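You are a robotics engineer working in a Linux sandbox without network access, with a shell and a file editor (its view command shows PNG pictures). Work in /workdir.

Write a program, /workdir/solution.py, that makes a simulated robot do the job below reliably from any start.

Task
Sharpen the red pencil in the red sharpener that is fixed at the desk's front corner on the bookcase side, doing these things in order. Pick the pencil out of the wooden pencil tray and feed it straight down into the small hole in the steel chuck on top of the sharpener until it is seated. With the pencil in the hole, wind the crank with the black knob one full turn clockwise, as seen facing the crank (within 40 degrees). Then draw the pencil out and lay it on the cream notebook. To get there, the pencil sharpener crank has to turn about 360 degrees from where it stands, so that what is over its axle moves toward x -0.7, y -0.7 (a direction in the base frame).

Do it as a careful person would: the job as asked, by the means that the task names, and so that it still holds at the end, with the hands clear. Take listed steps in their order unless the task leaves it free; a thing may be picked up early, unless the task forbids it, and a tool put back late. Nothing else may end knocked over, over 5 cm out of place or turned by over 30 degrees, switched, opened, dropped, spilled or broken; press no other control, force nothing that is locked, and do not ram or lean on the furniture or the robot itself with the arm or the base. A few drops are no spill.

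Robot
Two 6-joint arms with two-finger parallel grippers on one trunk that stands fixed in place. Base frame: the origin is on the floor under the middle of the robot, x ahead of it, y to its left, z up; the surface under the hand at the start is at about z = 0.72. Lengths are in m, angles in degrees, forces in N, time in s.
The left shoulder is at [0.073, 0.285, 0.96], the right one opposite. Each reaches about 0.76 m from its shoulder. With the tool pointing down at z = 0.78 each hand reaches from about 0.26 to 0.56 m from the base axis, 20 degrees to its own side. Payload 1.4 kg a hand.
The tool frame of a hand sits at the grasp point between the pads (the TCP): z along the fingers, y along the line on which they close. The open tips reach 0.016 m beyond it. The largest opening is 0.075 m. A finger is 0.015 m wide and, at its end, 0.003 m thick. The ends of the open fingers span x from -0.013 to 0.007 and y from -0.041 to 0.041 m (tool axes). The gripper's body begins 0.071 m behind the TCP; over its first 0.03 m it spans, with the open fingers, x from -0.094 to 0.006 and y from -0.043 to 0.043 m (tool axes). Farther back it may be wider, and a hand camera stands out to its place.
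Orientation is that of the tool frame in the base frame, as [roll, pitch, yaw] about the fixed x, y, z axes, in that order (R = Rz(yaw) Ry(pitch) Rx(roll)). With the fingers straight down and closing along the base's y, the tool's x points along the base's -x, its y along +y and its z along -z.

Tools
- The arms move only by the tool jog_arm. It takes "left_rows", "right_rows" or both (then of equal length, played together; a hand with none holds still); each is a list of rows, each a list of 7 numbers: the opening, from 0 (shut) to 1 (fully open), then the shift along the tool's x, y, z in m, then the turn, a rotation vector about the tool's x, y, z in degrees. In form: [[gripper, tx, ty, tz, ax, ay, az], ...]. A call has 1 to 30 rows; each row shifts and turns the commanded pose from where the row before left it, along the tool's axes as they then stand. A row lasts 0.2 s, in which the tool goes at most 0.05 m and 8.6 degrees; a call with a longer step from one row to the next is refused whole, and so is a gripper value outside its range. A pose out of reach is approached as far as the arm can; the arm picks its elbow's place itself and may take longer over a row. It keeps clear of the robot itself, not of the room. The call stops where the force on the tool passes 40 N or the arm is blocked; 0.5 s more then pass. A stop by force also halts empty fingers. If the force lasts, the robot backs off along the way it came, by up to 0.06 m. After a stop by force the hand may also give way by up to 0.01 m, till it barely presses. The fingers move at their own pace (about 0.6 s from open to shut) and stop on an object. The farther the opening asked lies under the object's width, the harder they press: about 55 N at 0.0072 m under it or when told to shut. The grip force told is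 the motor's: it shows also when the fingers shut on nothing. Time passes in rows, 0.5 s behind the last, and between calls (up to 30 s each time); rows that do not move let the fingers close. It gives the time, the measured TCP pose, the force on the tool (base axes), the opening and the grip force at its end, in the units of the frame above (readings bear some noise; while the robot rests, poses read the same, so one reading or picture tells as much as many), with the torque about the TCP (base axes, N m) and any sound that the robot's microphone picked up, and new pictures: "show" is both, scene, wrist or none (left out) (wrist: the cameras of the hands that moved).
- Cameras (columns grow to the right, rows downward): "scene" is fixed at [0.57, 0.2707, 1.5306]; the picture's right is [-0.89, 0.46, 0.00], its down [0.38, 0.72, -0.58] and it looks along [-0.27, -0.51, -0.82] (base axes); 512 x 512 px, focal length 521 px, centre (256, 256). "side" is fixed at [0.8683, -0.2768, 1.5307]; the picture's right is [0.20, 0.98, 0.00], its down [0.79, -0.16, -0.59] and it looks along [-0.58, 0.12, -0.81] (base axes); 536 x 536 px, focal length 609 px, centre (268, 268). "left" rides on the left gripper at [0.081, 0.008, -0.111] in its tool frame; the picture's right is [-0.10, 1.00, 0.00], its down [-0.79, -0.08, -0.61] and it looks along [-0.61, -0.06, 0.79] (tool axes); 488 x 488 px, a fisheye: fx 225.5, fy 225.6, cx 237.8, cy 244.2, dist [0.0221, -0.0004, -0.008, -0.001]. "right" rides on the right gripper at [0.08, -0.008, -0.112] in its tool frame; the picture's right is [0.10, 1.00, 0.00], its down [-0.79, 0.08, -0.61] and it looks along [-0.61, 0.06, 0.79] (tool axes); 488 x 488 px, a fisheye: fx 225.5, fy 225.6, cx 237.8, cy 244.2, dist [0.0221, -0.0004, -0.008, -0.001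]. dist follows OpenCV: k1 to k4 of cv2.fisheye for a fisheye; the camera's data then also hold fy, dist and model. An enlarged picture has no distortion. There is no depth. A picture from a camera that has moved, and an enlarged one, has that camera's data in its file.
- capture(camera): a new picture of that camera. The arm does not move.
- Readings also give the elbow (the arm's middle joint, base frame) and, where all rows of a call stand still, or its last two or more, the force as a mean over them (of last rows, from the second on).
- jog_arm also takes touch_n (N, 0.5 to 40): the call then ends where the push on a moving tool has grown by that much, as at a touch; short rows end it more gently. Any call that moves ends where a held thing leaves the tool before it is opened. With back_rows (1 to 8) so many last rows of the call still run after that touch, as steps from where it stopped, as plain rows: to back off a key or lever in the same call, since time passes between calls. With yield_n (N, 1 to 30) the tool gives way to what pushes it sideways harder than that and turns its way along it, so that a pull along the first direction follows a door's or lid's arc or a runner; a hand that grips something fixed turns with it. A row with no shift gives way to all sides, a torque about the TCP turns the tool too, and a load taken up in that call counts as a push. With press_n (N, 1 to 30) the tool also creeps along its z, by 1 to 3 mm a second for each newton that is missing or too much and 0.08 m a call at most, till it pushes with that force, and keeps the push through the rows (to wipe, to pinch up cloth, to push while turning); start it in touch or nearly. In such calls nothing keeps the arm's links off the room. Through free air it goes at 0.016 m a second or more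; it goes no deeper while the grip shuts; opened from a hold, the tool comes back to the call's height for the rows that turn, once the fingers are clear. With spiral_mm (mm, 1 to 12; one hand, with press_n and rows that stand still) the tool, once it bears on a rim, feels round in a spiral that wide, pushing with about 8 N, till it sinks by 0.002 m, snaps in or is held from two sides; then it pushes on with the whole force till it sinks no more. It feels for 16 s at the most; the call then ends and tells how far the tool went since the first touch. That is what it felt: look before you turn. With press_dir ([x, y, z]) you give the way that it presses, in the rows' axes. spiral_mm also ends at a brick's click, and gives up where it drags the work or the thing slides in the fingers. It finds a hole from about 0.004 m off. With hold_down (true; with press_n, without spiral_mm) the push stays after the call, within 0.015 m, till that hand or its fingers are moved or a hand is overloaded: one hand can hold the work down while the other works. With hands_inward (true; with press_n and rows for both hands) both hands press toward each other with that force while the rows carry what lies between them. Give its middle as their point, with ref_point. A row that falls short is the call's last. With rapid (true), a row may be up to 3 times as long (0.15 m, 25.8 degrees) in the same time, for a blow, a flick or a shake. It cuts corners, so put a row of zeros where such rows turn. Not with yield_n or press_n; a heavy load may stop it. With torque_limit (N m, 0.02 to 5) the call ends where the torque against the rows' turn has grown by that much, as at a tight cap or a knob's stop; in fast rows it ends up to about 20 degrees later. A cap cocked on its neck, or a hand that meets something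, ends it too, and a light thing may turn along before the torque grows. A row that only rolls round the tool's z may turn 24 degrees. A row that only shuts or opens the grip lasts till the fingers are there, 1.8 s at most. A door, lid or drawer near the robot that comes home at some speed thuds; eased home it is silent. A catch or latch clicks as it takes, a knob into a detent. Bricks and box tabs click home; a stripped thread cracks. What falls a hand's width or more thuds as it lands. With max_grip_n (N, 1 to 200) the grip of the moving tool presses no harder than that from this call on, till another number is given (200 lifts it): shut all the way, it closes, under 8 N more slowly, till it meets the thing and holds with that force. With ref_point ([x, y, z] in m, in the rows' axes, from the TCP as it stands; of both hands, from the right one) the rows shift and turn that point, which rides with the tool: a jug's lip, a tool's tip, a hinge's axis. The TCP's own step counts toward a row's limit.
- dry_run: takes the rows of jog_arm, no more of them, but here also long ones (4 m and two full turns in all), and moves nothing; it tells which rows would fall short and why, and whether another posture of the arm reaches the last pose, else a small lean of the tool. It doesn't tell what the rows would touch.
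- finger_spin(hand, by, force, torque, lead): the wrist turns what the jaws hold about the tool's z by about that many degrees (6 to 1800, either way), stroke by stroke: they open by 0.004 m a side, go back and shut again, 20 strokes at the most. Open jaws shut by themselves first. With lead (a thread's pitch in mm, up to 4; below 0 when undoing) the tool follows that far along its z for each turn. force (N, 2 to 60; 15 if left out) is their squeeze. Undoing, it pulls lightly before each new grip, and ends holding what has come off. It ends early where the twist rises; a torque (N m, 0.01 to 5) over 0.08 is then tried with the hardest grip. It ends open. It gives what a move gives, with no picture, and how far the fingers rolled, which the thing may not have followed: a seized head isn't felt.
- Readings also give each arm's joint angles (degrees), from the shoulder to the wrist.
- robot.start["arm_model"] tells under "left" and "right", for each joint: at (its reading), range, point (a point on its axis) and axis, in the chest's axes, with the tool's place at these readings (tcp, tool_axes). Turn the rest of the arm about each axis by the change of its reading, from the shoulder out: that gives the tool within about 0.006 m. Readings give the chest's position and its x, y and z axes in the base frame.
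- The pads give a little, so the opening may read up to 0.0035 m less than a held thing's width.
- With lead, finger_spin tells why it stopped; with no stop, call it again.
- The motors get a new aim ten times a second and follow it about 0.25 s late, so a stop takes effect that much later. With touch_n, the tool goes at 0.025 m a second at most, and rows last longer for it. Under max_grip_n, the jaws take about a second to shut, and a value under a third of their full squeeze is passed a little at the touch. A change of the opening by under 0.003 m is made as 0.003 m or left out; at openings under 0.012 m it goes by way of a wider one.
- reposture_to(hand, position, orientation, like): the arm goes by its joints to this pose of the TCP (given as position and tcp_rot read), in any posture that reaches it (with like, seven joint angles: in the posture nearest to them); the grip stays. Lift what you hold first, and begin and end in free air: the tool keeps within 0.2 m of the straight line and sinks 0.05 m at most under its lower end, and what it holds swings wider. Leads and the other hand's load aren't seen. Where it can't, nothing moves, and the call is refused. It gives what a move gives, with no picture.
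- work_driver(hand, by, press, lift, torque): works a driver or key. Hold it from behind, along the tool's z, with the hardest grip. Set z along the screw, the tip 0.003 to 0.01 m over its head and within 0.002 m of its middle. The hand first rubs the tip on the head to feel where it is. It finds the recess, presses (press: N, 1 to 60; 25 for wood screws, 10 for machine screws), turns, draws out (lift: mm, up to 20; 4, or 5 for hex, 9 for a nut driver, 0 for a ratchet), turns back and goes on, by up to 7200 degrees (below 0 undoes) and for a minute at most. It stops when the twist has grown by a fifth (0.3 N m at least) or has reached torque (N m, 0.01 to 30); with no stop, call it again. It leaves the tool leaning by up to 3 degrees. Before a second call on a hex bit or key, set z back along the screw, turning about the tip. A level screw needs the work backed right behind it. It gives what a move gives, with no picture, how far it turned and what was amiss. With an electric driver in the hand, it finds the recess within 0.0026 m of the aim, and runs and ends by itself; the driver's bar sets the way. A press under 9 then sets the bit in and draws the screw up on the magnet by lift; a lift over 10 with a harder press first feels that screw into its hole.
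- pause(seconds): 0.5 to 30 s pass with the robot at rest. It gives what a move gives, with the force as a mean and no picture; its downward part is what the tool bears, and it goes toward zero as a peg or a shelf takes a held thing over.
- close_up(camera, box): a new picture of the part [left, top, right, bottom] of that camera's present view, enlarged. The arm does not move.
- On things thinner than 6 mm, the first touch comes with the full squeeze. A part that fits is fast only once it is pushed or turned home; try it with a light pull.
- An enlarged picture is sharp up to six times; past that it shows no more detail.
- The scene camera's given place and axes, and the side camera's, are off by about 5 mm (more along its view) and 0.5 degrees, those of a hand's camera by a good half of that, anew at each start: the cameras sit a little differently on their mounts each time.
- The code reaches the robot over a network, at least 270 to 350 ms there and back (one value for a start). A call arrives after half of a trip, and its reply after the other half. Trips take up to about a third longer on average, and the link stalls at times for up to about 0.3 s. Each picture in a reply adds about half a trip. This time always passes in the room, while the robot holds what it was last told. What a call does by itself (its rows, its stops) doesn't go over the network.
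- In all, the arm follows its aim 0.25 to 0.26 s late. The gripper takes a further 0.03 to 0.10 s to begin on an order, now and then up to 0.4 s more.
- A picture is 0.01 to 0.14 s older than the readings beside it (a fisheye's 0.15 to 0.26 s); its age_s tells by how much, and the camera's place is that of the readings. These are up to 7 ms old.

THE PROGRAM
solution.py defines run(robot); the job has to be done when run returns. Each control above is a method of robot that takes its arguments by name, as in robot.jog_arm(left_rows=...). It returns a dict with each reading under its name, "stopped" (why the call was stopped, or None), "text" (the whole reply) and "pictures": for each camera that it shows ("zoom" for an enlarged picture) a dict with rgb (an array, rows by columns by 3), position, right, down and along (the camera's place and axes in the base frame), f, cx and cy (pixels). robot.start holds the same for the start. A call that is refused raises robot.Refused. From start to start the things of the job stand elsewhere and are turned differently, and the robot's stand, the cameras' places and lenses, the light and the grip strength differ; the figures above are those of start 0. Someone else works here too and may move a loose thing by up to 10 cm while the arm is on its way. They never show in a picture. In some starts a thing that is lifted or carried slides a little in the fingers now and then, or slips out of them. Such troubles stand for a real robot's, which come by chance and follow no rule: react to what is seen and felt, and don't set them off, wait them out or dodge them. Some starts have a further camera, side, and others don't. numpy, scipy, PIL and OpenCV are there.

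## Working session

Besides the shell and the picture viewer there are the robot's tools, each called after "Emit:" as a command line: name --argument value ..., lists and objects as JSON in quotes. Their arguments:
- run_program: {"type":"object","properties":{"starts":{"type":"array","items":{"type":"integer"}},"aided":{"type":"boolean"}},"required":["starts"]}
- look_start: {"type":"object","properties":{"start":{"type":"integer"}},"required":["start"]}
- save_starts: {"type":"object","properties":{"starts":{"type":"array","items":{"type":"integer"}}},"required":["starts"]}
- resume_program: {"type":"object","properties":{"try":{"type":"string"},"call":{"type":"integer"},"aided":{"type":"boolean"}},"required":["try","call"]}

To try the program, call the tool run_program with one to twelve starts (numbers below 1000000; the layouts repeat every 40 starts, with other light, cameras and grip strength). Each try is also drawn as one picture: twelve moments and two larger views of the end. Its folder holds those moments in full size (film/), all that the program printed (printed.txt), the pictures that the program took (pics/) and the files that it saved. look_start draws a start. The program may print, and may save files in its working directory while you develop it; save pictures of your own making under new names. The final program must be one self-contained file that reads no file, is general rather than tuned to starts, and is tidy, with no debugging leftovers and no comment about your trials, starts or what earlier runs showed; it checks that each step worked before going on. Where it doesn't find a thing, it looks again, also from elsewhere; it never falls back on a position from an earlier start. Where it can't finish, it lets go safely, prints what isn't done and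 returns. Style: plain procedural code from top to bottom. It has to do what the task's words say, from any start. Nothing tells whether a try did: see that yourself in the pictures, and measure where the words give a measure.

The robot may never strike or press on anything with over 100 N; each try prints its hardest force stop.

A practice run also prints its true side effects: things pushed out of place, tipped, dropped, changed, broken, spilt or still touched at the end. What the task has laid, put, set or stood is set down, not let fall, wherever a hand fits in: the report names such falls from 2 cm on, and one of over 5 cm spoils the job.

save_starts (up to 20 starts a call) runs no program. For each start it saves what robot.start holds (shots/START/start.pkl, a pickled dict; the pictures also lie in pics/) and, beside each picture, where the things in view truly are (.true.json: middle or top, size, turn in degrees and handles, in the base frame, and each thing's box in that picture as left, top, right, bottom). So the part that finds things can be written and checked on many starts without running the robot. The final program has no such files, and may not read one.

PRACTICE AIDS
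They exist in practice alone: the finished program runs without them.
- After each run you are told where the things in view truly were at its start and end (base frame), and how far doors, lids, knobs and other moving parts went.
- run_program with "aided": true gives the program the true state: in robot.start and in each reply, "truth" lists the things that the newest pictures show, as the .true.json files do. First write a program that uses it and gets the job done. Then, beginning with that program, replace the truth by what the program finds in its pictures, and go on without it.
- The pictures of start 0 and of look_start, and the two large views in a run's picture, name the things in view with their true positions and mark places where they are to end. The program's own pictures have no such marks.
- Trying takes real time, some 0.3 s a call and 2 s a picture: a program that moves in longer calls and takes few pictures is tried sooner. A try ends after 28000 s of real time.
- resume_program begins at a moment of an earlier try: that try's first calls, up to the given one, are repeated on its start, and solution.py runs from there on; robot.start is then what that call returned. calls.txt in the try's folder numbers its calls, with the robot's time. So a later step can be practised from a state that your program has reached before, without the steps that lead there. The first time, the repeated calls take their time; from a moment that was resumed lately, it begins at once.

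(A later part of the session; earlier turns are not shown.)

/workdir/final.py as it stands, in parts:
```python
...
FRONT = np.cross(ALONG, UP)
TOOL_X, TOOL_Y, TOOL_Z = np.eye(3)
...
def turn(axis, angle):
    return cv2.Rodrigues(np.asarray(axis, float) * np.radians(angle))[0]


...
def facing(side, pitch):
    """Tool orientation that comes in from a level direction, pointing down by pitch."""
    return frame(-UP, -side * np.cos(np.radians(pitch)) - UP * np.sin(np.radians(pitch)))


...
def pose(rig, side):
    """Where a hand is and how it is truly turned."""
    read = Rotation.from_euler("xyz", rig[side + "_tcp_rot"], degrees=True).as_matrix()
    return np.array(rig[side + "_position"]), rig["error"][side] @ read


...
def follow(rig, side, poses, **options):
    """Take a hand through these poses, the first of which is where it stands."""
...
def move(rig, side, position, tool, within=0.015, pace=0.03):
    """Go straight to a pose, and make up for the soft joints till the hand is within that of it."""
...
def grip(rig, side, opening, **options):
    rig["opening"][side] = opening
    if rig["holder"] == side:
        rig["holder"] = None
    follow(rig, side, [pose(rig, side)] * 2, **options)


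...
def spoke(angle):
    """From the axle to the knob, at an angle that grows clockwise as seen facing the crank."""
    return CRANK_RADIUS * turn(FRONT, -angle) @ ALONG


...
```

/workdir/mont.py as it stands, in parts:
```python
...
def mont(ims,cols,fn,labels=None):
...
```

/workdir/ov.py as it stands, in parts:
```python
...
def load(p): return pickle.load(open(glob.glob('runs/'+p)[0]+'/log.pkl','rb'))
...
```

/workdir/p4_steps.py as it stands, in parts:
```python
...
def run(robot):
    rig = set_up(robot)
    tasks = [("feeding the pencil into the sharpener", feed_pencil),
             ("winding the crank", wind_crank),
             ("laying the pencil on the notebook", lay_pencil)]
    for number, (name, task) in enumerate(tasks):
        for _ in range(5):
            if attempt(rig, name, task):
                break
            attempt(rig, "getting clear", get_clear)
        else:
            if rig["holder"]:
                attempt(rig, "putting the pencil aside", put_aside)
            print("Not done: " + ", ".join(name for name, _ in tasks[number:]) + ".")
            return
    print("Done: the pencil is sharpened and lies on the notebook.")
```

```bash
cd /workdir && cat > sm.py <<'EOF'
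"""python3 sm.py RUNGLOB -> short summary of each try"""
import sys,glob,re
for d in sorted(glob.glob('runs/'+sys.argv[1]+'*'),key=lambda d:(d.split('_')[0],int(d.split('start')[1].split('_')[0]))):
    L=open(d+'/printed.txt').read().split('\n')
    print('==',d,[l for l in L if l.startswith(('Done','Not done','Traceback'))])
    for l in L:
        if l.startswith('Trouble') or '!!' in l: print('   ',l.strip()[:200])
    if len(sys.argv)>2:
        m=[re.search(r'miss\(A,F,U\) \[(.*)\]',l) for l in L]
        m=[[float(x) for x in k.group(1).split()] for k in m if k]
        print('    ins',' '.join('%.0f:%.1f,%.1f'%(u,a,f) for a,f,u in m if u<20))
        for l in L:
            if re.search('press |spot_knob|grip left 0 ',l): print('   ',re.sub(' +',' ',l)[:170])
EOF
python3 sm.py 012 v
```

```text
== runs/012_start0 ['Done: the pencil is sharpened and lies on the notebook.']
    152.2      !! stopped in row 23 (left hand): the held thing left the tool; the commanded pose is now the measured one
    Trouble with winding the crank: stopped in row 23 (left hand): the held thing left the tool; the commanded pose is now the measured one.
    ins 19:0.6,0.2 16:-0.6,-0.2 12:-1.0,0.8 8:0.1,1.5 7:0.1,-0.4 3:-0.6,1.0 0:-0.0,-0.4 -3:-0.5,0.5 -5:-0.1,-0.1 -8:-0.1,0.1 -11:0.1,-0.2 -14:-0.3,1.1 -17:0.5,0.7 -21:-0.4,1.1 -24:-1.4,0.6
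     23.3 press right (3 3) {} tcp [0.5421,-0.4096,0.7396] tip [0.5427,-0.409,0.7229] F [-4.9, 1.1, 5.6] held 
     46.6 grip left 0 0.0053 55.0 [0.2, -0.2, 1.2]
     97.1 press left (5 3) {} tcp [0.5202,-0.0543,0.9423] tip [0.5281,-0.0623,0.9299] F [-1.0, 0.9, 6.8] held ([0.5253,-0.0618,0.7993] [-0.0103,-0.0033,-0.9999])
     107.8 spot_knob (-7.376 [0.428,-0.0152,0.8042])
     118.8 grip left 0 0.0323 11.4 [-1.0, 1.7, 2.9]
     135.2 spot_knob (-173.9 [0.4828,0.0352,0.8008])
     145.8 grip left 0 0.0317 11.4 [-2.1, 1.4, 2.3]
     159.9 spot_knob (-91.34 [0.4543,0.011,0.841])
     170.7 grip left 0 0.0307 10.6 [-2.9, 1.6, 3.1]
     186.1 spot_knob (7.616 [0.4297,-0.0145,0.7943])
     220.5 press right (2 4) {} tcp [0.4804,-0.2447,0.7476] tip [0.4762,-0.2455,0.7314] F [-1.5, 0.7, 5.1] held ([0.3829,-0.2665,0.7418] [-0.9661,-0.258,-0.0117])
== runs/012_start2 ['Done: the pencil is sharpened and lies on the notebook.']
    128.6      !! stopped in row 4 (left hand): the held thing left the tool; the commanded pose is now the measured one
    Trouble with winding the crank: stopped in row 4 (left hand): the held thing left the tool; the commanded pose is now the measured one.
    183.3      !! None left hand out of reach, approached as far as the arm can: row 1 (row 1: the arm can't take that pose from this posture; short by 0.0 m and 3.0 degrees)
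    185.2      !! None left hand out of reach, approached as far as the arm can: row 5 (row 5: joint 4 at its end (1 is at the shoulder); short by 0.013 m and 0.0 degrees)
    ins 19:-0.3,0.7 16:-1.3,-0.9 11:0.9,0.4 9:0.4,-0.2 7:-0.2,0.3 2:0.5,1.0 -0:0.3,0.2 -3:-0.1,-0.1 -7:0.5,0.9 -9:-0.4,0.6 -12:-0.2,-0.3 -15:0.3,-0.3 -19:0.5,0.9 -23:0.3,-0.1
     28.1 press right (3 3) {} tcp [0.5757,-0.2759,0.745] tip [0.5768,-0.2753,0.7283] F [-4.8, 0.5, 5.1] held 
     53.0 grip left 0 0.0046 59.0 [0.9, -1.4, 1.4]
     102.3 press left (5 3) {} tcp [0.5233,0.0193,0.9328] tip [0.5314,0.0112,0.9205] F [-1.6, 1.5, 6.1] held ([0.5243,0.0191,0.8002] [-0.0006,-0.0031,-1.])
     115.2 spot_knob (-0.9801 [0.4329,0.0622,0.7936])
     127.0 grip left 0 0.0306 13.5 [-0.2, 0.7, 1.4]
     137.4 spot_knob (18.38 [0.438,0.0604,0.778])
     147.5 grip left 0 0.0354 13.1 [-4.0, 4.1, -0.6]
     164.0 spot_knob (-149.8 [0.4853,0.1078,0.809])
     174.6 grip left 0 0.0326 12.2 [-0.8, -0.6, 0.4]
     192.7 spot_knob (-14.97 [0.437,0.0583,0.797])
     230.7 press right (2 4) {} tcp [0.4354,-0.1811,0.7474] tip [0.4372,-0.1865,0.7316] F [-2.8, -2.8, 5.8] held ([0.4645,-0.2749,0.7427] [0.2914,-0.9566,0.003])
== runs/012_start3 ['Done: the pencil is sharpened and lies on the notebook.']
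    141.3      !! stopped in row 11 (left hand): the held thing left the tool; the commanded pose is now the measured one
    Trouble with winding the crank: stopped in row 11 (left hand): the held thing left the tool; the commanded pose is now the measured one.
    ins 19:0.2,-0.7 12:1.2,2.5 11:0.8,1.3 6:0.4,1.2 7:-0.8,-1.7 -0:0.2,0.9 0:-1.6,-0.3 -3:0.7,-0.3 -5:-0.1,-0.1 -10:0.8,1.2 -13:0.1,0.4 -15:0.4,-0.1 -17:-0.3,0.4 -21:0.2,1.0 -24:-0.7,0.6
     19.3 press right (3 3) {} tcp [0.6291,-0.2855,0.7379] tip [0.6318,-0.2829,0.7216] F [-4.1, -0.1, 4.9] held 
     41.4 grip left 0 0.0053 58.8 [-1.5, 1.5, 1.1]
     88.6 press left (5 3) {} tcp [0.5933,0.0189,0.9371] tip [0.6016,0.0109,0.925] F [-0.4, 1.3, 5.3] held ([0.5963,0.0189,0.7992] [0.0111,-0.0073,-0.9999])
     98.5 spot_knob (-0.843 [0.505,0.0614,0.7925])
     109.5 grip left 0 0.0316 9.2 [-2.8, 2.4, 3.0]
     125.9 spot_knob (-172.5 [0.5595,0.1113,0.7942])
     137.5 grip left 0 0.0308 11.6 [-3.4, 1.2, 2.4]
     148.2 spot_knob (-156.4 [0.5551,0.1114,0.8085])
     158.1 grip left 0 0.0272 11.0 [-2.1, 1.9, 0.9]
     175.2 spot_knob (-2.691 [0.5061,0.0615,0.7929])
     211.2 press right (2 4) {} tcp [0.5282,-0.1436,0.7472] tip [0.5316,-0.147,0.7311] F [-1.8, -1.1, 5.6] held ([0.6011,-0.2133,0.7435] [0.7542,-0.6567,0.0015])
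== runs/012_start4 ['Done: the pencil is sharpened and lies on the notebook.']
    96.6    !! None left hand out of reach, approached as far as the arm can: row 1 (row 1: the arm can't take that pose from this posture; short by 0.0 m and 3.0 degrees)
    ins 18:0.6,1.6 14:0.5,-0.3 12:0.3,0.5 10:0.4,-0.4 6:0.0,1.0 4:0.5,-0.7 0:1.3,1.2 -3:0.5,0.2 -6:-1.0,-0.4 -10:0.2,1.7 -12:-0.2,0.4 -14:-0.3,-0.4 -15:-0.6,-1.2 -15:-1.1,-4.1 -15:-1.0,-5.8 -22:1.2,0.9
     19.9 press right (3 3) {} tcp [0.56,-0.28,0.7403] tip [0.5606,-0.2794,0.7236] F [-3.0, 0.5, 5.7] held 
     43.2 grip left 0 0.0061 54.1 [-3.2, 1.5, 1.3]
     95.0 press left (5 3) {} tcp [0.5159,0.0314,0.9275] tip [0.5243,0.023,0.9157] F [-1.4, 0.2, 4.7] held ([0.5211,0.0272,0.7992] [0.0255,-0.0289,-0.9993])
     107.3 spot_knob (-6.096 [0.4355,0.0594,0.7885])
     117.6 grip left 0 0.0323 9.3 [-1.9, 0.6, 2.2]
     133.8 spot_knob (-176.7 [0.4864,0.113,0.788])
     144.5 grip left 0 0.0309 11.2 [-1.7, 0.9, 1.8]
     160.4 spot_knob (-4.815 [0.4335,0.0643,0.7918])
     196.7 press right (2 4) {} tcp [0.4408,-0.208,0.7468] tip [0.4358,-0.2072,0.7308] F [-0.1, -0.5, 5.5] held ([0.3409,-0.1942,0.742] [-0.9959,0.0899,-0.0064])
```

```bash
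cd /workdir && for k in 0 2 3; do grep -B4 -A5 '!! stopped' runs/012_start$k/printed.txt | cut -c1-200; grep -n "held thing" runs/012_start$k/calls.txt | cut -c1-600; echo; done; ls runs/012_start2; sed -n '100,112p' runs/012_start2/calls.txt | cut -c1-250
```

```text
 135.2    > stroke
 139.9      move left [0.4422,0.0758,0.8262] err [-1.6  0.9  3.7] 0.5deg n 1 F [-1.6, 0.3, -0.6] w 0.0488 q [ 15  39 140 -65  60  72] 
 143.0      move left [0.4806,0.0374,0.8008] err [0.7 0.2 0.3] 0.3deg n 2 F [-0.7, 0.8, -2.0] w 0.0488 q [ 19  50 126 -63  64  75] 
 145.8      grip left 0 0.0317 11.4 [-2.1, 1.4, 2.3]
 152.2      !! stopped in row 23 (left hand): the held thing left the tool; the commanded pose is now the measured one 
Trouble with winding the crank: stopped in row 23 (left hand): the held thing left the tool; the commanded pose is now the measured one.
 152.2  > get_clear
 153.5    grip left 0.23 0.0172 0.2 [-0.7, 1.6, 0.7]
 155.0    move left [0.4275,0.0134,0.8676] err [-1.2 -0.5 -8.1] 1.6deg n 4 F [2.8, -3.7, -5.3] w 0.0172 q [ 40  29 143 -66  84 -45] 
 155.0  > wind_crank

 115.2    > stroke
 120.3      move left [0.3924,0.1028,0.819] err [ 1.7 -1.4  4.5] 1.0deg n 1 F [0.0, -0.1, 4.0] w 0.0485 q [ 13  38 153 -74  61  79] 
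 124.7      move left [0.4308,0.0644,0.7936] err [ 0.9 -0.3 -1. ] 0.3deg n 3 F [0.7, -0.1, 0.5] w 0.0485 q [ 18  48 140 -72  65  82] 
 127.0      grip left 0 0.0306 13.5 [-0.2, 0.7, 1.4]
 128.6      !! stopped in row 4 (left hand): the held thing left the tool; the commanded pose is now the measured one 
Trouble with winding the crank: stopped in row 4 (left hand): the held thing left the tool; the commanded pose is now the measured one.
 128.6  > get_clear
 129.9    grip left 0.59 0.0441 0.0 [1.0, -0.4, 0.0]
 131.4    move left [0.4064,0.0924,0.7962] err [-1.6  0.1 -3.7] 1.1deg n 4 F [0.8, -1.8, -2.8] w 0.0441 q [ 15  42 148 -72  63  60] 
 131.4  > wind_crank

 125.9    > stroke
 131.5      move left [0.5189,0.1519,0.8195] err [-0.4  0.3 -0. ] 0.3deg n 2 F [-2.7, -0.6, 1.6] w 0.049 q [  2  44 124 -49  51  66] 
 134.6      move left [0.5574,0.1134,0.7942] err [-0.1 -0.9 -0.7] 0.2deg n 2 F [-2.0, 1.2, 2.6] w 0.049 q [  7  54 111 -47  56  69] 
 137.5      grip left 0 0.0308 11.6 [-3.4, 1.2, 2.4]
 141.3      !! stopped in row 11 (left hand): the held thing left the tool; the commanded pose is now the measured one 
Trouble with winding the crank: stopped in row 11 (left hand): the held thing left the tool; the commanded pose is now the measured one.
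 141.3  > get_clear
 142.5    grip left 0.30866666666666664 0.023 0.1 [0.5, 0.0, 0.2]
 143.9    move left [0.5326,0.134,0.8411] err [-1.  -3.1 -4.6] 0.7deg n 4 F [3.4, -1.6, -3.3] w 0.023 q [ 10  36 125 -46  62  10] 
 143.9  > wind_crank

calls.txt
film
film.png
log.pkl
pics
printed.txt
solution.py
100 115.6 s capture
101 116.2 s close_up
102 120.3 s jog_arm
103 122.5 s jog_arm
104 123.5 s jog_arm
105 124.7 s jog_arm
106 127.0 s jog_arm
107 128.6 s jog_arm
108 129.9 s jog_arm
109 131.4 s jog_arm
110 134.5 s jog_arm
111 134.9 s capture
112 135.5 s close_up
```

View /workdir/runs/012_start2/film.png

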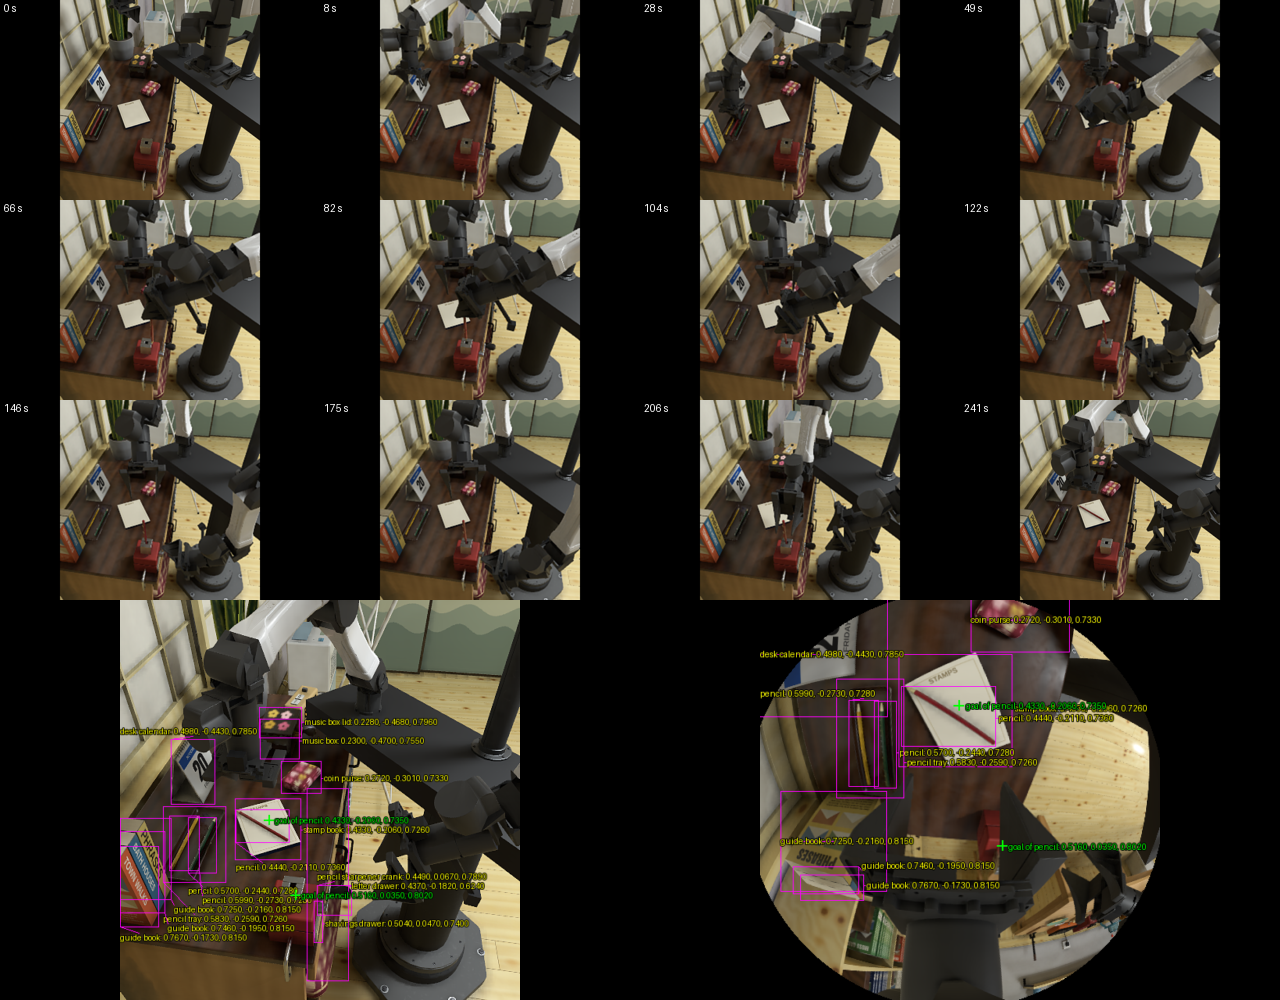

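```bash
cd /workdir && grep -n "125.9\|131.5\|134.6\|137.5\|141.3" runs/012_start3/calls.txt; grep -A12 " 119\.\| 12[0-5]\." runs/012_start3/printed.txt | cut -c1-220 | head -24; cat mont.py; ls runs/012_start3/film
```

```text
106:106 125.9 s jog_arm
110:110 131.5 s jog_arm
112:112 134.6 s jog_arm
113:113 137.5 s jog_arm
114:114 141.3 s jog_arm
 119.7      move left [0.5168,0.1508,0.8224] err [ -4.1  -1.6 -12.6] 2.5deg n 4 F [1.3, -2.9, -2.8] w 0.0605 q [  13   43  138  -64   62 -110] 
 123.3    move left [0.5077,0.1545,0.856] err [-2.3  0.2 -0.2] 0.9deg n 1 F [0.9, -1.3, -2.4] w 0.075 q [ 10  24 129 -32  60 -21] 
 123.3    look left E [-0.8  4.1  0.3]
 123.3    find_knob left [0.5615,0.1092,0.793] score 0.98 | centre=[0.555, 0.102, 0.786] now=180.0 handles=[[0.554, 0.118, 0.786]]
 125.9    move left [0.4582,0.105,0.856] err [3.2 2.9 3.1] 0.1deg n 1 F [3.1, -1.6, -1.7] w 0.075 q [ 19  19 137 -36  69 -16] 
 125.9    look left E [-0.3  4.   0.5]
 125.9    find_knob left [0.5622,0.1099,0.794] score 0.98 | centre=[0.555, 0.102, 0.786] now=180.0 handles=[[0.554, 0.118, 0.786]]
 125.9    spot_knob (-172.5 [0.5595,0.1113,0.7942])
 125.9    > stroke
 131.5      move left [0.5189,0.1519,0.8195] err [-0.4  0.3 -0. ] 0.3deg n 2 F [-2.7, -0.6, 1.6] w 0.049 q [  2  44 124 -49  51  66] 
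 134.6      move left [0.5574,0.1134,0.7942] err [-0.1 -0.9 -0.7] 0.2deg n 2 F [-2.0, 1.2, 2.6] w 0.049 q [  7  54 111 -47  56  69] 
 137.5      grip left 0 0.0308 11.6 [-3.4, 1.2, 2.4]
 141.3      !! stopped in row 11 (left hand): the held thing left the tool; the commanded pose is now the measured one 
Trouble with winding the crank: stopped in row 11 (left hand): the held thing left the tool; the commanded pose is now the measured one.
 141.3  > get_clear
 142.5    grip left 0.30866666666666664 0.023 0.1 [0.5, 0.0, 0.2]
 143.9    move left [0.5326,0.134,0.8411] err [-1.  -3.1 -4.6] 0.7deg n 4 F [3.4, -1.6, -3.3] w 0.023 q [ 10  36 125 -46  62  10] 
 143.9  > wind_crank
 145.7    move left [0.5077,0.1545,0.856] err [-0.2 -0.7  1.7] 0.4deg n 1 F [2.1, -0.1, -4.1] w 0.075 q [  9  24 128 -31  60 -21] 
 145.7    look left E [-0.9  4.1  0.5]
 145.7    find_knob left [0.5593,0.1071,0.807] score 0.98 | centre=[0.554, 0.101, 0.795] now=201.3 handles=[[0.552, 0.116, 0.799]]
import pickle,sys,numpy as np
from PIL import Image,ImageDraw
def mont(ims,cols,fn,labels=None):
    w=max(i.shape[1] for i in ims);h=max(i.shape[0] for i in ims)
    rows=(len(ims)+cols-1)//cols
    M=Image.new('RGB',(w*cols,h*rows))
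    d=ImageDraw.Draw(M)
    for k,i in enumerate(ims):
        M.paste(Image.fromarray(i),((k%cols)*w,(k//cols)*h))
        if labels: d.text(((k%cols)*w+4,(k//cols)*h+4),str(labels[k]),fill=(255,255,0))
    M.save(fn)
if __name__=='__main__':
    cam=sys.argv[1]; ss=[int(x) for x in sys.argv[3:]]
    mont([pickle.load(open(f'shots/{s}/start.pkl','rb'))['pictures'][cam]['rgb'] for s in ss],4,sys.argv[2],ss)
00_0s.png
01_8s.png
02_26s.png
03_43s.png
04_59s.png
05_76s.png
06_89s.png
07_104s.png
08_130s.png
09_155s.png
10_184s.png
11_223s.png
```

```bash
cd /workdir && cat > x_crank.py <<'EOF'

def run(robot):
    import pickle
    rig = dict(robot.start, robot=robot, holder=None, error={"left": Rotation.from_rotvec([-0.3,4,0.5],degrees=True).as_matrix(), "right": np.eye(3)}, mount={}, opening={"left": 0.65})
    ims=[]
    def snap():
        r=robot.capture(camera="left"); ims.append(r["pictures"]["left"]["rgb"])
        t=[x for x in r.get("truth",[]) if "sharpener crank" in x["name"]]
        print(np.round(pose(rig,"left")[0],4), rig["left_gripper_width"], rig["left_finger_force"], rig["left_contact_force"], [(x["now"],x["handles"]) for x in t])
    snap()
    knob=np.array([0.5595,0.1113,0.7942]); angle=-172.5; sweep=177.5
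    axle = knob - spoke(angle) + 0.003 * FRONT
    poses = [(axle + spoke(angle + done), facing(FRONT, 25) @ turn(TOOL_Z, done - sweep / 2)) for done in np.linspace(0, sweep, 31)]
    grip(rig, "left", 0, max_grip_n=10); snap()
    for k in range(0,12,2):
        try: follow(rig,"left",poses[k:k+3])
        except RuntimeError as e: print(e)
        print(np.round(poses[k+2][0],4),end=' '); snap()
    pickle.dump(ims,open("ims.pkl","wb"))
EOF
cat final.py x_crank.py > solution.py
```

```text
(no output)
```

Emit:
resume_program --try "012_start3" --call 112 --aided true

```text
start 3: the program ran to its end; ended at 151 s after 15 calls; force stops 0; side effects: sharpener crank is still touched; picture: runs/013_start3/film.png
truly, at the start (base frame, m): pencil middle [0.647, -0.266, 0.728], turned -135.0 degrees; sharpener hole top [0.587, 0.035, 0.802], turned -135.0 degrees; pencil sharpener crank middle [0.52, 0.067, 0.786], turned to 0.0 degrees (shut 0.0, open 360.0); stamp book middle [0.537, -0.159, 0.726], turned -102.0 degrees; music box lid middle [0.298, -0.468, 0.796], turned to -0.0 degrees (shut 0.0, open 100.0); alarm clock hour button middle [0.19, -0.552, 0.782], slid to -0.0 (shut 0.0, open 0.002); alarm clock minute button middle [0.162, -0.57, 0.782], slid to -0.0 (shut 0.0, open 0.002); music box crank middle [0.237, -0.427, 0.758], turned to 0.1 degrees (shut 0.0, open 360.0); alarm switch middle [0.128, -0.592, 0.787], slid to 0.0 (shut 0.0, open 0.016); music box middle [0.3, -0.47, 0.755], turned -135.0 degrees; alarm clock middle [0.152, -0.576, 0.75], turned -147.0 degrees; snake plant middle [0.29, -0.686, 0.97], turned 45.0 degrees; coin purse middle [0.343, -0.301, 0.733]; receipt drawer middle [0.196, -0.496, 0.626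], slid to 0.0 (shut 0.0, open 0.296); desk calendar middle [0.561, -0.451, 0.785], turned -135.0 degrees; shavings drawer middle [0.575, 0.047, 0.74], slid to 0.0 (shut 0.0, open 0.051)
truly, at the end (base frame, m): pencil middle [0.586, 0.04, 0.88], turned 30.0 degrees; sharpener hole top [0.587, 0.035, 0.802], turned -135.0 degrees; pencil sharpener crank middle [0.555, 0.102, 0.792], turned to 194.0 degrees (shut 0.0, open 360.0); stamp book middle [0.537, -0.159, 0.726], turned -102.0 degrees; shavings drawer middle [0.575, 0.047, 0.74], slid to 0.0 (shut 0.0, open 0.051); pencil middle [0.633, -0.251, 0.728], turned -135.0 degrees; letter drawer middle [0.508, -0.182, 0.624], slid to 0.0 (shut 0.0, open 0.296); guide book middle [0.795, -0.216, 0.815], turned -135.0 degrees; guide book middle [0.817, -0.195, 0.815], turned -135.0 degrees; pencil tray middle [0.646, -0.267, 0.726], turned 45.0 degrees; guide book middle [0.838, -0.173, 0.815], turned -135.0 degrees; pencil middle [0.661, -0.28, 0.728], turned -135.0 degrees; coin purse middle [0.343, -0.301, 0.733]
truly, parts that move: pencil sharpener crank turns from 0 (shut) to 360 (open) degrees: 0 at the start, 0 to 196.7 on the way, 194 at the end; music box lid turns from 0 (shut) to 100 (open) degrees: -0 at the start, -0 to -0 on the way, -0 at the end; alarm clock hour button slides from 0 (shut) to 2 (open) mm: -0 at the start, -0 to -0 on the way, -0 at the end; alarm clock minute button slides from 0 (shut) to 2 (open) mm: -0 at the start, -0 to -0 on the way, -0 at the end; music box crank turns from 0 (shut) to 360 (open) degrees: 0.1 at the start, 0.1 to 0.1 on the way, 0.1 at the end; alarm switch slides from 0 (shut) to 16 (open) mm: 0 at the start, 0 to 0 on the way, 0 at the end; receipt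 drawer slides from 0 (shut) to 296 (open) mm: 0 at the start, 0 to 0 on the way, 0 at the end; shavings drawer slides from 0 (shut) to 51 (open) mm: 0 at the start, 0 to 0 on the way, 0 at the end
[0.5574 0.1125 0.7933] 0.049 0.1 [-2.4, 0.8, 2.8] [(180.0, [[0.554, 0.118, 0.786]])]
[0.5573 0.1126 0.7921] 0.0308 11.5 [-2.9, 1.8, 2.2] [(179.8, [[0.554, 0.118, 0.786]])]
[0.5562 0.1122 0.8012] [0.5594 0.1135 0.7983] 0.03 7.6 [2.5, 1.7, -4.3] [(186.1, [[0.554, 0.118, 0.79]])]
[0.554  0.1101 0.8077] [0.5601 0.1131 0.8043] 0.0286 6.1 [2.1, 1.8, -3.3] [(191.1, [[0.553, 0.118, 0.793]])]
[0.5509 0.107  0.8135] [0.5605 0.1121 0.8119] 0.0249 8.8 [3.2, 1.9, -1.5] [(196.7, [[0.553, 0.117, 0.796]])]
stopped in row 2 (left hand): the held thing left the tool; the commanded pose is now the measured one
[0.5471 0.1031 0.8182] [0.5648 0.1152 0.8204] 0.0 45.2 [-1.4, 0.3, -0.1] [(195.9, [[0.553, 0.117, 0.796]])]
[0.5426 0.0987 0.8218] [0.5616 0.1122 0.8215] 0.0 45.3 [5.1, 0.1, -3.6] [(195.1, [[0.553, 0.117, 0.795]])]
[0.5378 0.0938 0.8239] [0.5571 0.1057 0.8238] 0.0 45.1 [4.7, 0.5, -5.0] [(194.0, [[0.553, 0.117, 0.794]])]
```

```bash
cd /workdir && sed -i 's/max_grip_n=10); snap/max_grip_n=35); snap/; s/range(0,12,2)/range(0,30,3)/; s/poses\[k:k+3\]/poses[k:k+4]/; s/poses\[k+2\]/poses[k+3]/' x_crank.py && cat final.py x_crank.py > solution.py
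```

```text
(no output)
```

Emit:
resume_program --try "012_start3" --call 112 --aided true

```text
start 3: the program ran to its end; ended at 158 s after 23 calls; force stops 0; side effects: sharpener crank is still touched; picture: runs/014_start3/film.png
truly, at the start (base frame, m): pencil middle [0.647, -0.266, 0.728], turned -135.0 degrees; sharpener hole top [0.587, 0.035, 0.802], turned -135.0 degrees; pencil sharpener crank middle [0.52, 0.067, 0.786], turned to 0.0 degrees (shut 0.0, open 360.0); stamp book middle [0.537, -0.159, 0.726], turned -102.0 degrees; music box lid middle [0.298, -0.468, 0.796], turned to -0.0 degrees (shut 0.0, open 100.0); alarm clock hour button middle [0.19, -0.552, 0.782], slid to -0.0 (shut 0.0, open 0.002); alarm clock minute button middle [0.162, -0.57, 0.782], slid to -0.0 (shut 0.0, open 0.002); music box crank middle [0.237, -0.427, 0.758], turned to 0.1 degrees (shut 0.0, open 360.0); alarm switch middle [0.128, -0.592, 0.787], slid to 0.0 (shut 0.0, open 0.016); music box middle [0.3, -0.47, 0.755], turned -135.0 degrees; alarm clock middle [0.152, -0.576, 0.75], turned -147.0 degrees; snake plant middle [0.29, -0.686, 0.97], turned 45.0 degrees; coin purse middle [0.343, -0.301, 0.733]; receipt drawer middle [0.196, -0.496, 0.626], slid to 0.0 (shut 0.0, open 0.296); desk calendar middle [0.561, -0.451, 0.785], turned -135.0 degrees; shavings drawer middle [0.575, 0.047, 0.74], slid to 0.0 (shut 0.0, open 0.051)
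truly, at the end (base frame, m): pencil middle [0.586, 0.04, 0.88], turned 30.0 degrees; sharpener hole top [0.587, 0.035, 0.802], turned -135.0 degrees; pencil sharpener crank middle [0.553, 0.101, 0.775], turned to 153.2 degrees (shut 0.0, open 360.0); stamp book middle [0.537, -0.159, 0.726], turned -102.0 degrees; shavings drawer middle [0.575, 0.047, 0.74], slid to 0.0 (shut 0.0, open 0.051); letter drawer middle [0.508, -0.182, 0.624], slid to 0.0 (shut 0.0, open 0.296); pencil middle [0.633, -0.251, 0.728], turned -135.0 degrees; guide book middle [0.795, -0.216, 0.815], turned -135.0 degrees; guide book middle [0.817, -0.195, 0.815], turned -135.0 degrees; pencil tray middle [0.646, -0.267, 0.726], turned 45.0 degrees; guide book middle [0.838, -0.173, 0.815], turned -135.0 degrees; pencil middle [0.661, -0.28, 0.728], turned -135.0 degrees; coin purse middle [0.343, -0.301, 0.733]
truly, parts that move: pencil sharpener crank turns from 0 (shut) to 360 (open) degrees: 0 at the start, 0 to 227.7 on the way, 153.2 at the end; music box lid turns from 0 (shut) to 100 (open) degrees: -0 at the start, -0 to -0 on the way, -0 at the end; alarm clock hour button slides from 0 (shut) to 2 (open) mm: -0 at the start, -0 to -0 on the way, -0 at the end; alarm clock minute button slides from 0 (shut) to 2 (open) mm: -0 at the start, -0 to -0 on the way, -0 at the end; music box crank turns from 0 (shut) to 360 (open) degrees: 0.1 at the start, 0.1 to 0.1 on the way, 0.1 at the end; alarm switch slides from 0 (shut) to 16 (open) mm: 0 at the start, 0 to 0 on the way, 0 at the end; receipt drawer slides from 0 (shut) to 296 (open) mm: 0 at the start, 0 to 0 on the way, 0 at the end; shavings drawer slides from 0 (shut) to 51 (open) mm: 0 at the start, 0 to 0 on the way, 0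 at the end
[0.5574 0.1125 0.7933] 0.049 0.1 [-2.4, 0.8, 2.8] [(180.0, [[0.554, 0.118, 0.786]])]
[0.5572 0.1129 0.7918] 0.0305 31.2 [-2.3, 1.6, 1.5] [(179.0, [[0.554, 0.118, 0.785]])]
[0.5552 0.1113 0.8046] [0.5584 0.1126 0.8054] 0.028 34.3 [0.0, 3.7, -3.3] [(197.1, [[0.553, 0.117, 0.796]])]
[0.5509 0.107  0.8135] [0.5566 0.1082 0.8193] 0.0241 32.6 [2.5, 4.5, -1.7] [(215.3, [[0.549, 0.113, 0.806]])]
[0.5449 0.101  0.8202] [0.5534 0.1028 0.8295] 0.0207 31.7 [0.1, 3.4, 0.9] [(227.7, [[0.546, 0.11, 0.812]])]
stopped in row 3 (left hand): the held thing left the tool; the commanded pose is now the measured one
[0.5378 0.0938 0.8239] [0.5569 0.1046 0.8323] 0.0 0.0 [-1.3, 0.4, 0.0] [(210.3, [[0.55, 0.115, 0.804]])]
[0.5301 0.0862 0.8244] [0.5501 0.0962 0.8289] 0.0 0.0 [3.7, -0.7, -3.2] [(204.8, [[0.551, 0.116, 0.801]])]
[0.5228 0.0788 0.8216] [0.5408 0.0882 0.8232] 0.0 0.1 [3.7, 0.4, -3.0] [(203.2, [[0.552, 0.116, 0.8]])]
[0.5164 0.0724 0.8157] [0.5381 0.0813 0.8284] 0.0 0.1 [1.9, -0.3, 0.2] [(203.2, [[0.552, 0.116, 0.8]])]
[0.5115 0.0676 0.8074] [0.5343 0.0761 0.8196] 0.0 0.0 [2.9, 0.4, 1.8] [(198.4, [[0.552, 0.117, 0.797]])]
[0.5087 0.0647 0.7974] [0.5351 0.0737 0.8156] 0.0 0.1 [0.0, 1.0, 3.3] [(164.8, [[0.553, 0.117, 0.777]])]
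[0.5082 0.0642 0.7866] [0.537  0.0716 0.815 ] 0.0 0.0 [-2.6, 2.6, 7.3] [(153.2, [[0.551, 0.115, 0.77]])]
```

```bash
cd /workdir && python3 -c "
import pickle,mont,numpy as np,cv2
I=pickle.load(open('runs/014_start3/ims.pkl','rb'))[:6]
mont.mont([cv2.resize((255*(i[120:340,130:350]/255.)**0.6).astype(np.uint8),None,fx=2.2,fy=2.2,interpolation=cv2.INTER_CUBIC) for i in I],3,'v/a.png')"
```

```text
(no output)
```

View /workdir/v/a.png

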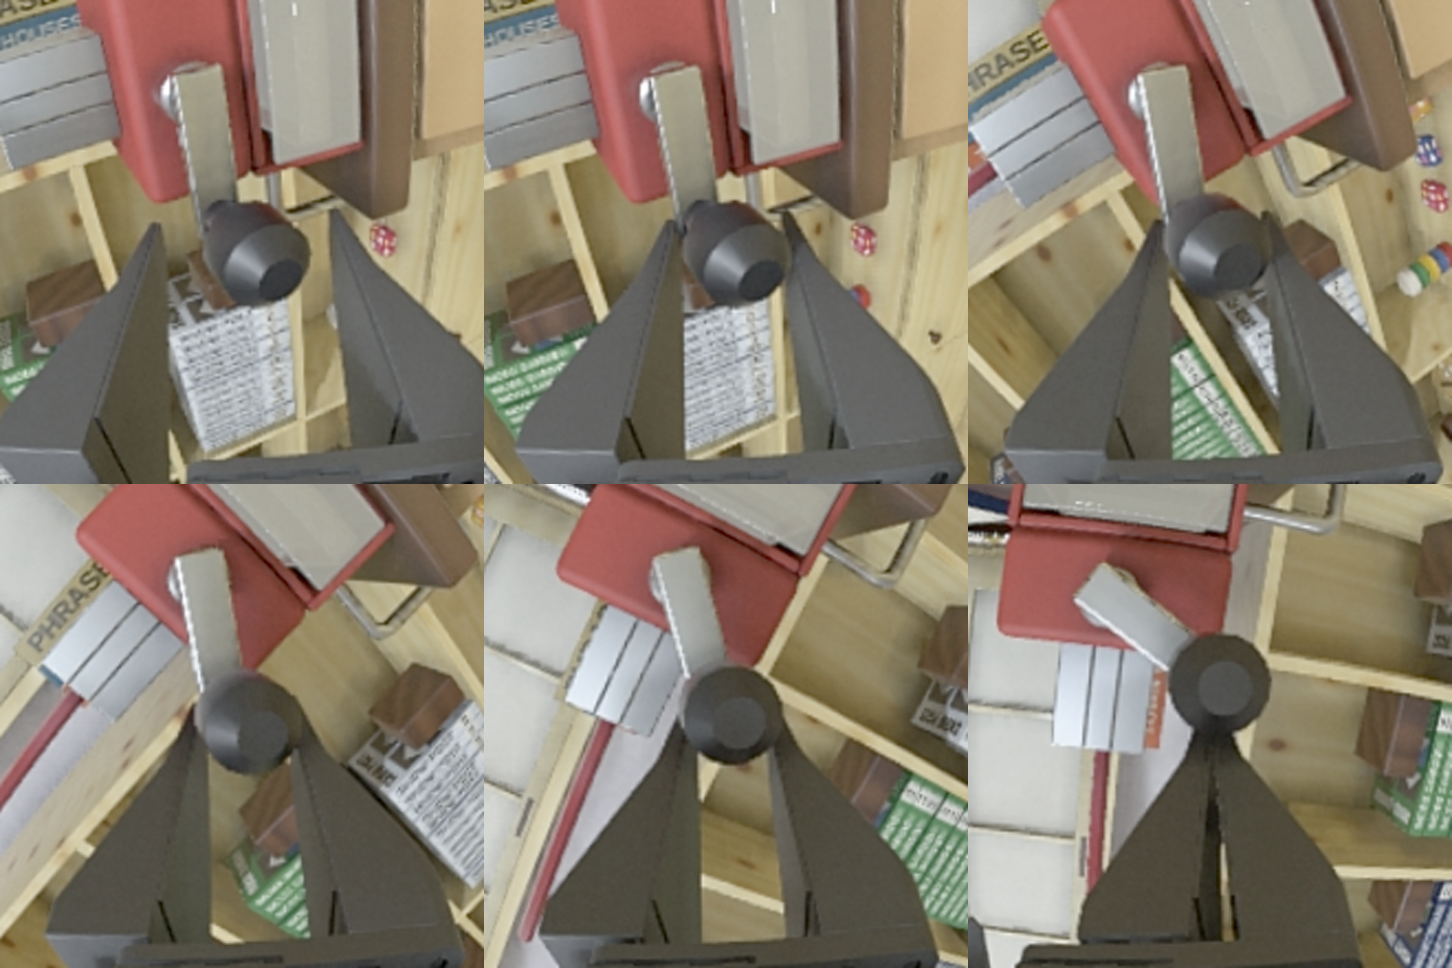

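```bash
cd /workdir && cat > x_crank.py <<'EOF'

def run(robot):
    import pickle
    rig = dict(robot.start, robot=robot, holder=None, error={"left": Rotation.from_rotvec([-0.3,4,0.5],degrees=True).as_matrix(), "right": np.eye(3)}, mount={}, opening={"left": 0.65})
    ims=[]
    def snap():
        r=robot.capture(camera="left"); ims.append(r["pictures"]["left"]["rgb"])
        t=[x for x in r.get("truth",[]) if "sharpener crank" in x["name"]]
        print(rig["time"],np.round(pose(rig,"left")[0],4), rig["left_gripper_width"], rig["left_finger_force"], rig["left_contact_force"], [(x["now"],x["handles"]) for x in t])
    knob=np.array([0.5595,0.1113,0.7942]); angle=-172.5; sweep=177.5
    axle = knob - spoke(angle) + 0.003 * FRONT
    poses = []
    for done in np.linspace(0, sweep, 13):
        tool = facing(FRONT, 25) @ turn(TOOL_Z, done - sweep / 2)
        poses.append((axle + spoke(angle + done) + 0.003 * tool[:, 0], tool))
    move(rig, "left", *poses[0], 0.002); snap()
    grip(rig, "left", 0, max_grip_n=20); snap()
    for p in poses[1:]:
        try: move(rig,"left",*p,0.004)
        except RuntimeError as e: print(e)
        print(np.round(p[0],4),end=' '); snap()
    pickle.dump(ims,open("ims.pkl","wb"))
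EOF
cat final.py x_crank.py > solution.py
```

```text
(no output)
```

Emit:
resume_program --try "012_start3" --call 112 --aided true

```text
start 3: the program ran to its end; ended at 206 s after 67 calls; force stops 1, the hardest at 40 N; side effects: sharpener crank is still touched; picture: runs/015_start3/film.png
truly, at the start (base frame, m): pencil middle [0.647, -0.266, 0.728], turned -135.0 degrees; sharpener hole top [0.587, 0.035, 0.802], turned -135.0 degrees; pencil sharpener crank middle [0.52, 0.067, 0.786], turned to 0.0 degrees (shut 0.0, open 360.0); stamp book middle [0.537, -0.159, 0.726], turned -102.0 degrees; music box lid middle [0.298, -0.468, 0.796], turned to -0.0 degrees (shut 0.0, open 100.0); alarm clock hour button middle [0.19, -0.552, 0.782], slid to -0.0 (shut 0.0, open 0.002); alarm clock minute button middle [0.162, -0.57, 0.782], slid to -0.0 (shut 0.0, open 0.002); music box crank middle [0.237, -0.427, 0.758], turned to 0.1 degrees (shut 0.0, open 360.0); alarm switch middle [0.128, -0.592, 0.787], slid to 0.0 (shut 0.0, open 0.016); music box middle [0.3, -0.47, 0.755], turned -135.0 degrees; alarm clock middle [0.152, -0.576, 0.75], turned -147.0 degrees; snake plant middle [0.29, -0.686, 0.97], turned 45.0 degrees; coin purse middle [0.343, -0.301, 0.733]; receipt drawer middle [0.196, -0.496, 0.626], slid to 0.0 (shut 0.0, open 0.296); desk calendar middle [0.561, -0.451, 0.785], turned -135.0 degrees; shavings drawer middle [0.575, 0.047, 0.74], slid to 0.0 (shut 0.0, open 0.051)
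truly, at the end (base frame, m): pencil middle [0.586, 0.04, 0.88], turned 30.0 degrees; sharpener hole top [0.587, 0.035, 0.802], turned -135.0 degrees; pencil sharpener crank middle [0.52, 0.067, 0.788], turned to 355.2 degrees (shut 0.0, open 360.0); stamp book middle [0.537, -0.159, 0.726], turned -102.0 degrees; shavings drawer middle [0.575, 0.047, 0.74], slid to 0.0 (shut 0.0, open 0.051); letter drawer middle [0.508, -0.182, 0.624], slid to 0.0 (shut 0.0, open 0.296); pencil middle [0.633, -0.251, 0.728], turned -135.0 degrees; guide book middle [0.795, -0.216, 0.815], turned -135.0 degrees; guide book middle [0.817, -0.195, 0.815], turned -135.0 degrees; pencil tray middle [0.646, -0.267, 0.726], turned 45.0 degrees; guide book middle [0.838, -0.173, 0.815], turned -135.0 degrees; pencil middle [0.661, -0.28, 0.728], turned -135.0 degrees; coin purse middle [0.343, -0.301, 0.733]
truly, parts that move: pencil sharpener crank turns from 0 (shut) to 360 (open) degrees: 0 at the start, 0 to 367.8 on the way, 355.2 at the end; music box lid turns from 0 (shut) to 100 (open) degrees: -0 at the start, -0 to -0 on the way, -0 at the end; alarm clock hour button slides from 0 (shut) to 2 (open) mm: -0 at the start, -0 to -0 on the way, -0 at the end; alarm clock minute button slides from 0 (shut) to 2 (open) mm: -0 at the start, -0 to -0 on the way, -0 at the end; music box crank turns from 0 (shut) to 360 (open) degrees: 0.1 at the start, 0.1 to 0.1 on the way, 0.1 at the end; alarm switch slides from 0 (shut) to 16 (open) mm: 0 at the start, 0 to 0 on the way, 0 at the end; receipt drawer slides from 0 (shut) to 296 (open) mm: 0 at the start, 0 to 0 on the way, 0 at the end; shavings drawer slides from 0 (shut) to 51 (open) mm: 0 at the start, 0 to 0 on the way, 0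 at the end
140.7 [0.5552 0.111  0.7943] 0.049 0.1 [2.1, -0.5, -3.6] [(180.0, [[0.554, 0.118, 0.786]])]
143.5 [0.5553 0.1113 0.7948] 0.0308 17.1 [-0.3, -0.1, -0.2] [(182.3, [[0.554, 0.118, 0.787]])]
[0.5535 0.11   0.8022] 145.9 [0.5554 0.1112 0.8033] 0.0291 15.8 [1.6, 1.5, -3.4] [(194.3, [[0.553, 0.117, 0.795]])]
[0.5503 0.1073 0.8093] 152.8 [0.5526 0.1079 0.8123] 0.028 17.4 [1.2, 3.7, -0.9] [(209.2, [[0.551, 0.115, 0.803]])]
[0.546  0.1033 0.8152] 160.9 [0.5482 0.1039 0.8183] 0.026 17.3 [2.1, 4.2, 3.4] [(220.9, [[0.548, 0.112, 0.809]])]
the left hand does not get to its place
[0.5408 0.0984 0.8194] 169.4 [0.5426 0.0973 0.8232] 0.0252 16.9 [2.6, 2.4, 7.8] [(236.2, [[0.543, 0.107, 0.815]])]
[0.5351 0.0929 0.8216] 173.9 [0.5362 0.0913 0.8247] 0.0241 16.3 [6.6, 1.1, 6.1] [(248.0, [[0.538, 0.102, 0.818]])]
[0.5293 0.0871 0.8217] 180.3 [0.5293 0.0857 0.8254] 0.0235 18.0 [-0.6, 1.0, 11.2] [(262.4, [[0.532, 0.097, 0.821]])]
[0.5236 0.0814 0.8197] 185.4 [0.523  0.0791 0.8226] 0.0241 19.8 [-2.3, 2.8, 15.1] [(277.9, [[0.526, 0.09, 0.821]])]
[0.5186 0.0762 0.8156] 191.9 [0.5164 0.0734 0.8152] 0.0252 18.8 [-7.8, -2.4, 14.1] [(302.5, [[0.516, 0.08, 0.816]])]
[0.5146 0.0719 0.8099] 194.3 [0.512  0.0702 0.8104] 0.0274 23.1 [-1.6, -3.7, 11.5] [(316.3, [[0.511, 0.075, 0.81]])]
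[0.5117 0.0687 0.8028] 197.2 [0.5083 0.0693 0.8027] 0.0294 19.1 [-5.7, -2.8, 12.8] [(333.9, [[0.507, 0.071, 0.801]])]
[0.5102 0.0668 0.7948] 200.8 [0.5072 0.0691 0.7958] 0.0297 20.8 [-18.5, 7.8, 19.5] [(348.2, [[0.505, 0.069, 0.793]])]
stopped in row 1 (left hand): the force on the tool passed its limit at 40 N (the readings are from after the stop); the commanded pose is now the measured one
[0.5103 0.0664 0.7865] 205.6 [0.5097 0.0676 0.801 ] 0.0286 16.6 [-5.0, 2.1, -0.4] [(355.2, [[0.504, 0.069, 0.789]])]
```

```bash
cd /workdir && python3 -c "
import pickle,mont,numpy as np,cv2,glob
I=pickle.load(open(sorted(glob.glob('runs/*_start3/ims.pkl'))[-1],'rb'))
mont.mont([cv2.resize((255*(i[140:320,150:330]/255.)**0.6).astype(np.uint8),None,fx=1.5,fy=1.5,interpolation=cv2.INTER_CUBIC) for i in I],5,'v/a.png')"
```

```text
(no output)
```

View /workdir/v/a.png

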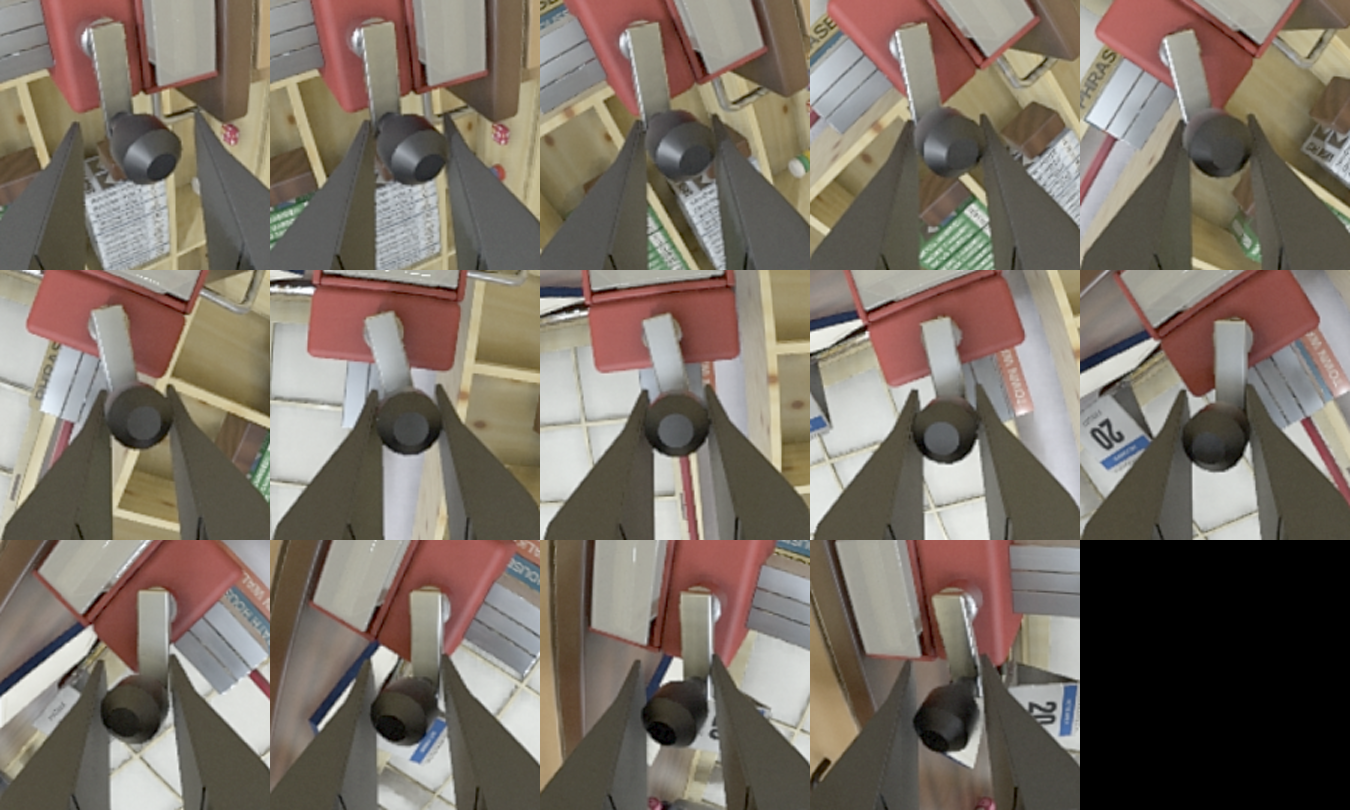

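```bash
cd /workdir && cat > x_crank.py <<'EOF'

def run(robot):
    import pickle
    rig = dict(robot.start, robot=robot, holder=None, error={"left": Rotation.from_rotvec([-0.3,4,0.5],degrees=True).as_matrix(), "right": np.eye(3)}, mount={}, opening={"left": 0.65})
    ims=[]
    def snap():
        r=robot.capture(camera="left"); ims.append(r["pictures"]["left"]["rgb"])
        t=[x for x in r.get("truth",[]) if "sharpener crank" in x["name"]]
        print(rig["time"],np.round(pose(rig,"left")[0],4), rig["left_gripper_width"], rig["left_finger_force"], rig["left_contact_force"], [(x["now"],x["handles"]) for x in t])
    knob=np.array([0.5595,0.1113,0.7942]); angle=-172.5; sweep=177.5
    axle = knob - spoke(angle) + 0.003 * FRONT
    poses = []
    for done in np.linspace(0, sweep, 25):
        tool = facing(FRONT, 25) @ turn(TOOL_Z, done - sweep / 2)
        poses.append((axle + spoke(angle + done) + 0.002 * tool[:, 0], tool))
    move(rig, "left", *poses[0], 0.002); snap()
    grip(rig, "left", 0, max_grip_n=15); snap()
    lead = np.zeros(3)
    for k, (before, (position, tool)) in enumerate(zip(poses, poses[1:])):
        change = before[0] - pose(rig, "left")[0] - 0.4 * lead
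        lead += change
        try: follow(rig, "left", [before, (position + change, tool)])
        except RuntimeError as e: print(e)
        if k % 2: print(np.round(position,4), np.round(lead*1000), end=' '); snap()
    pickle.dump(ims,open("ims.pkl","wb"))
EOF
cat final.py x_crank.py > solution.py
```

```text
(no output)
```

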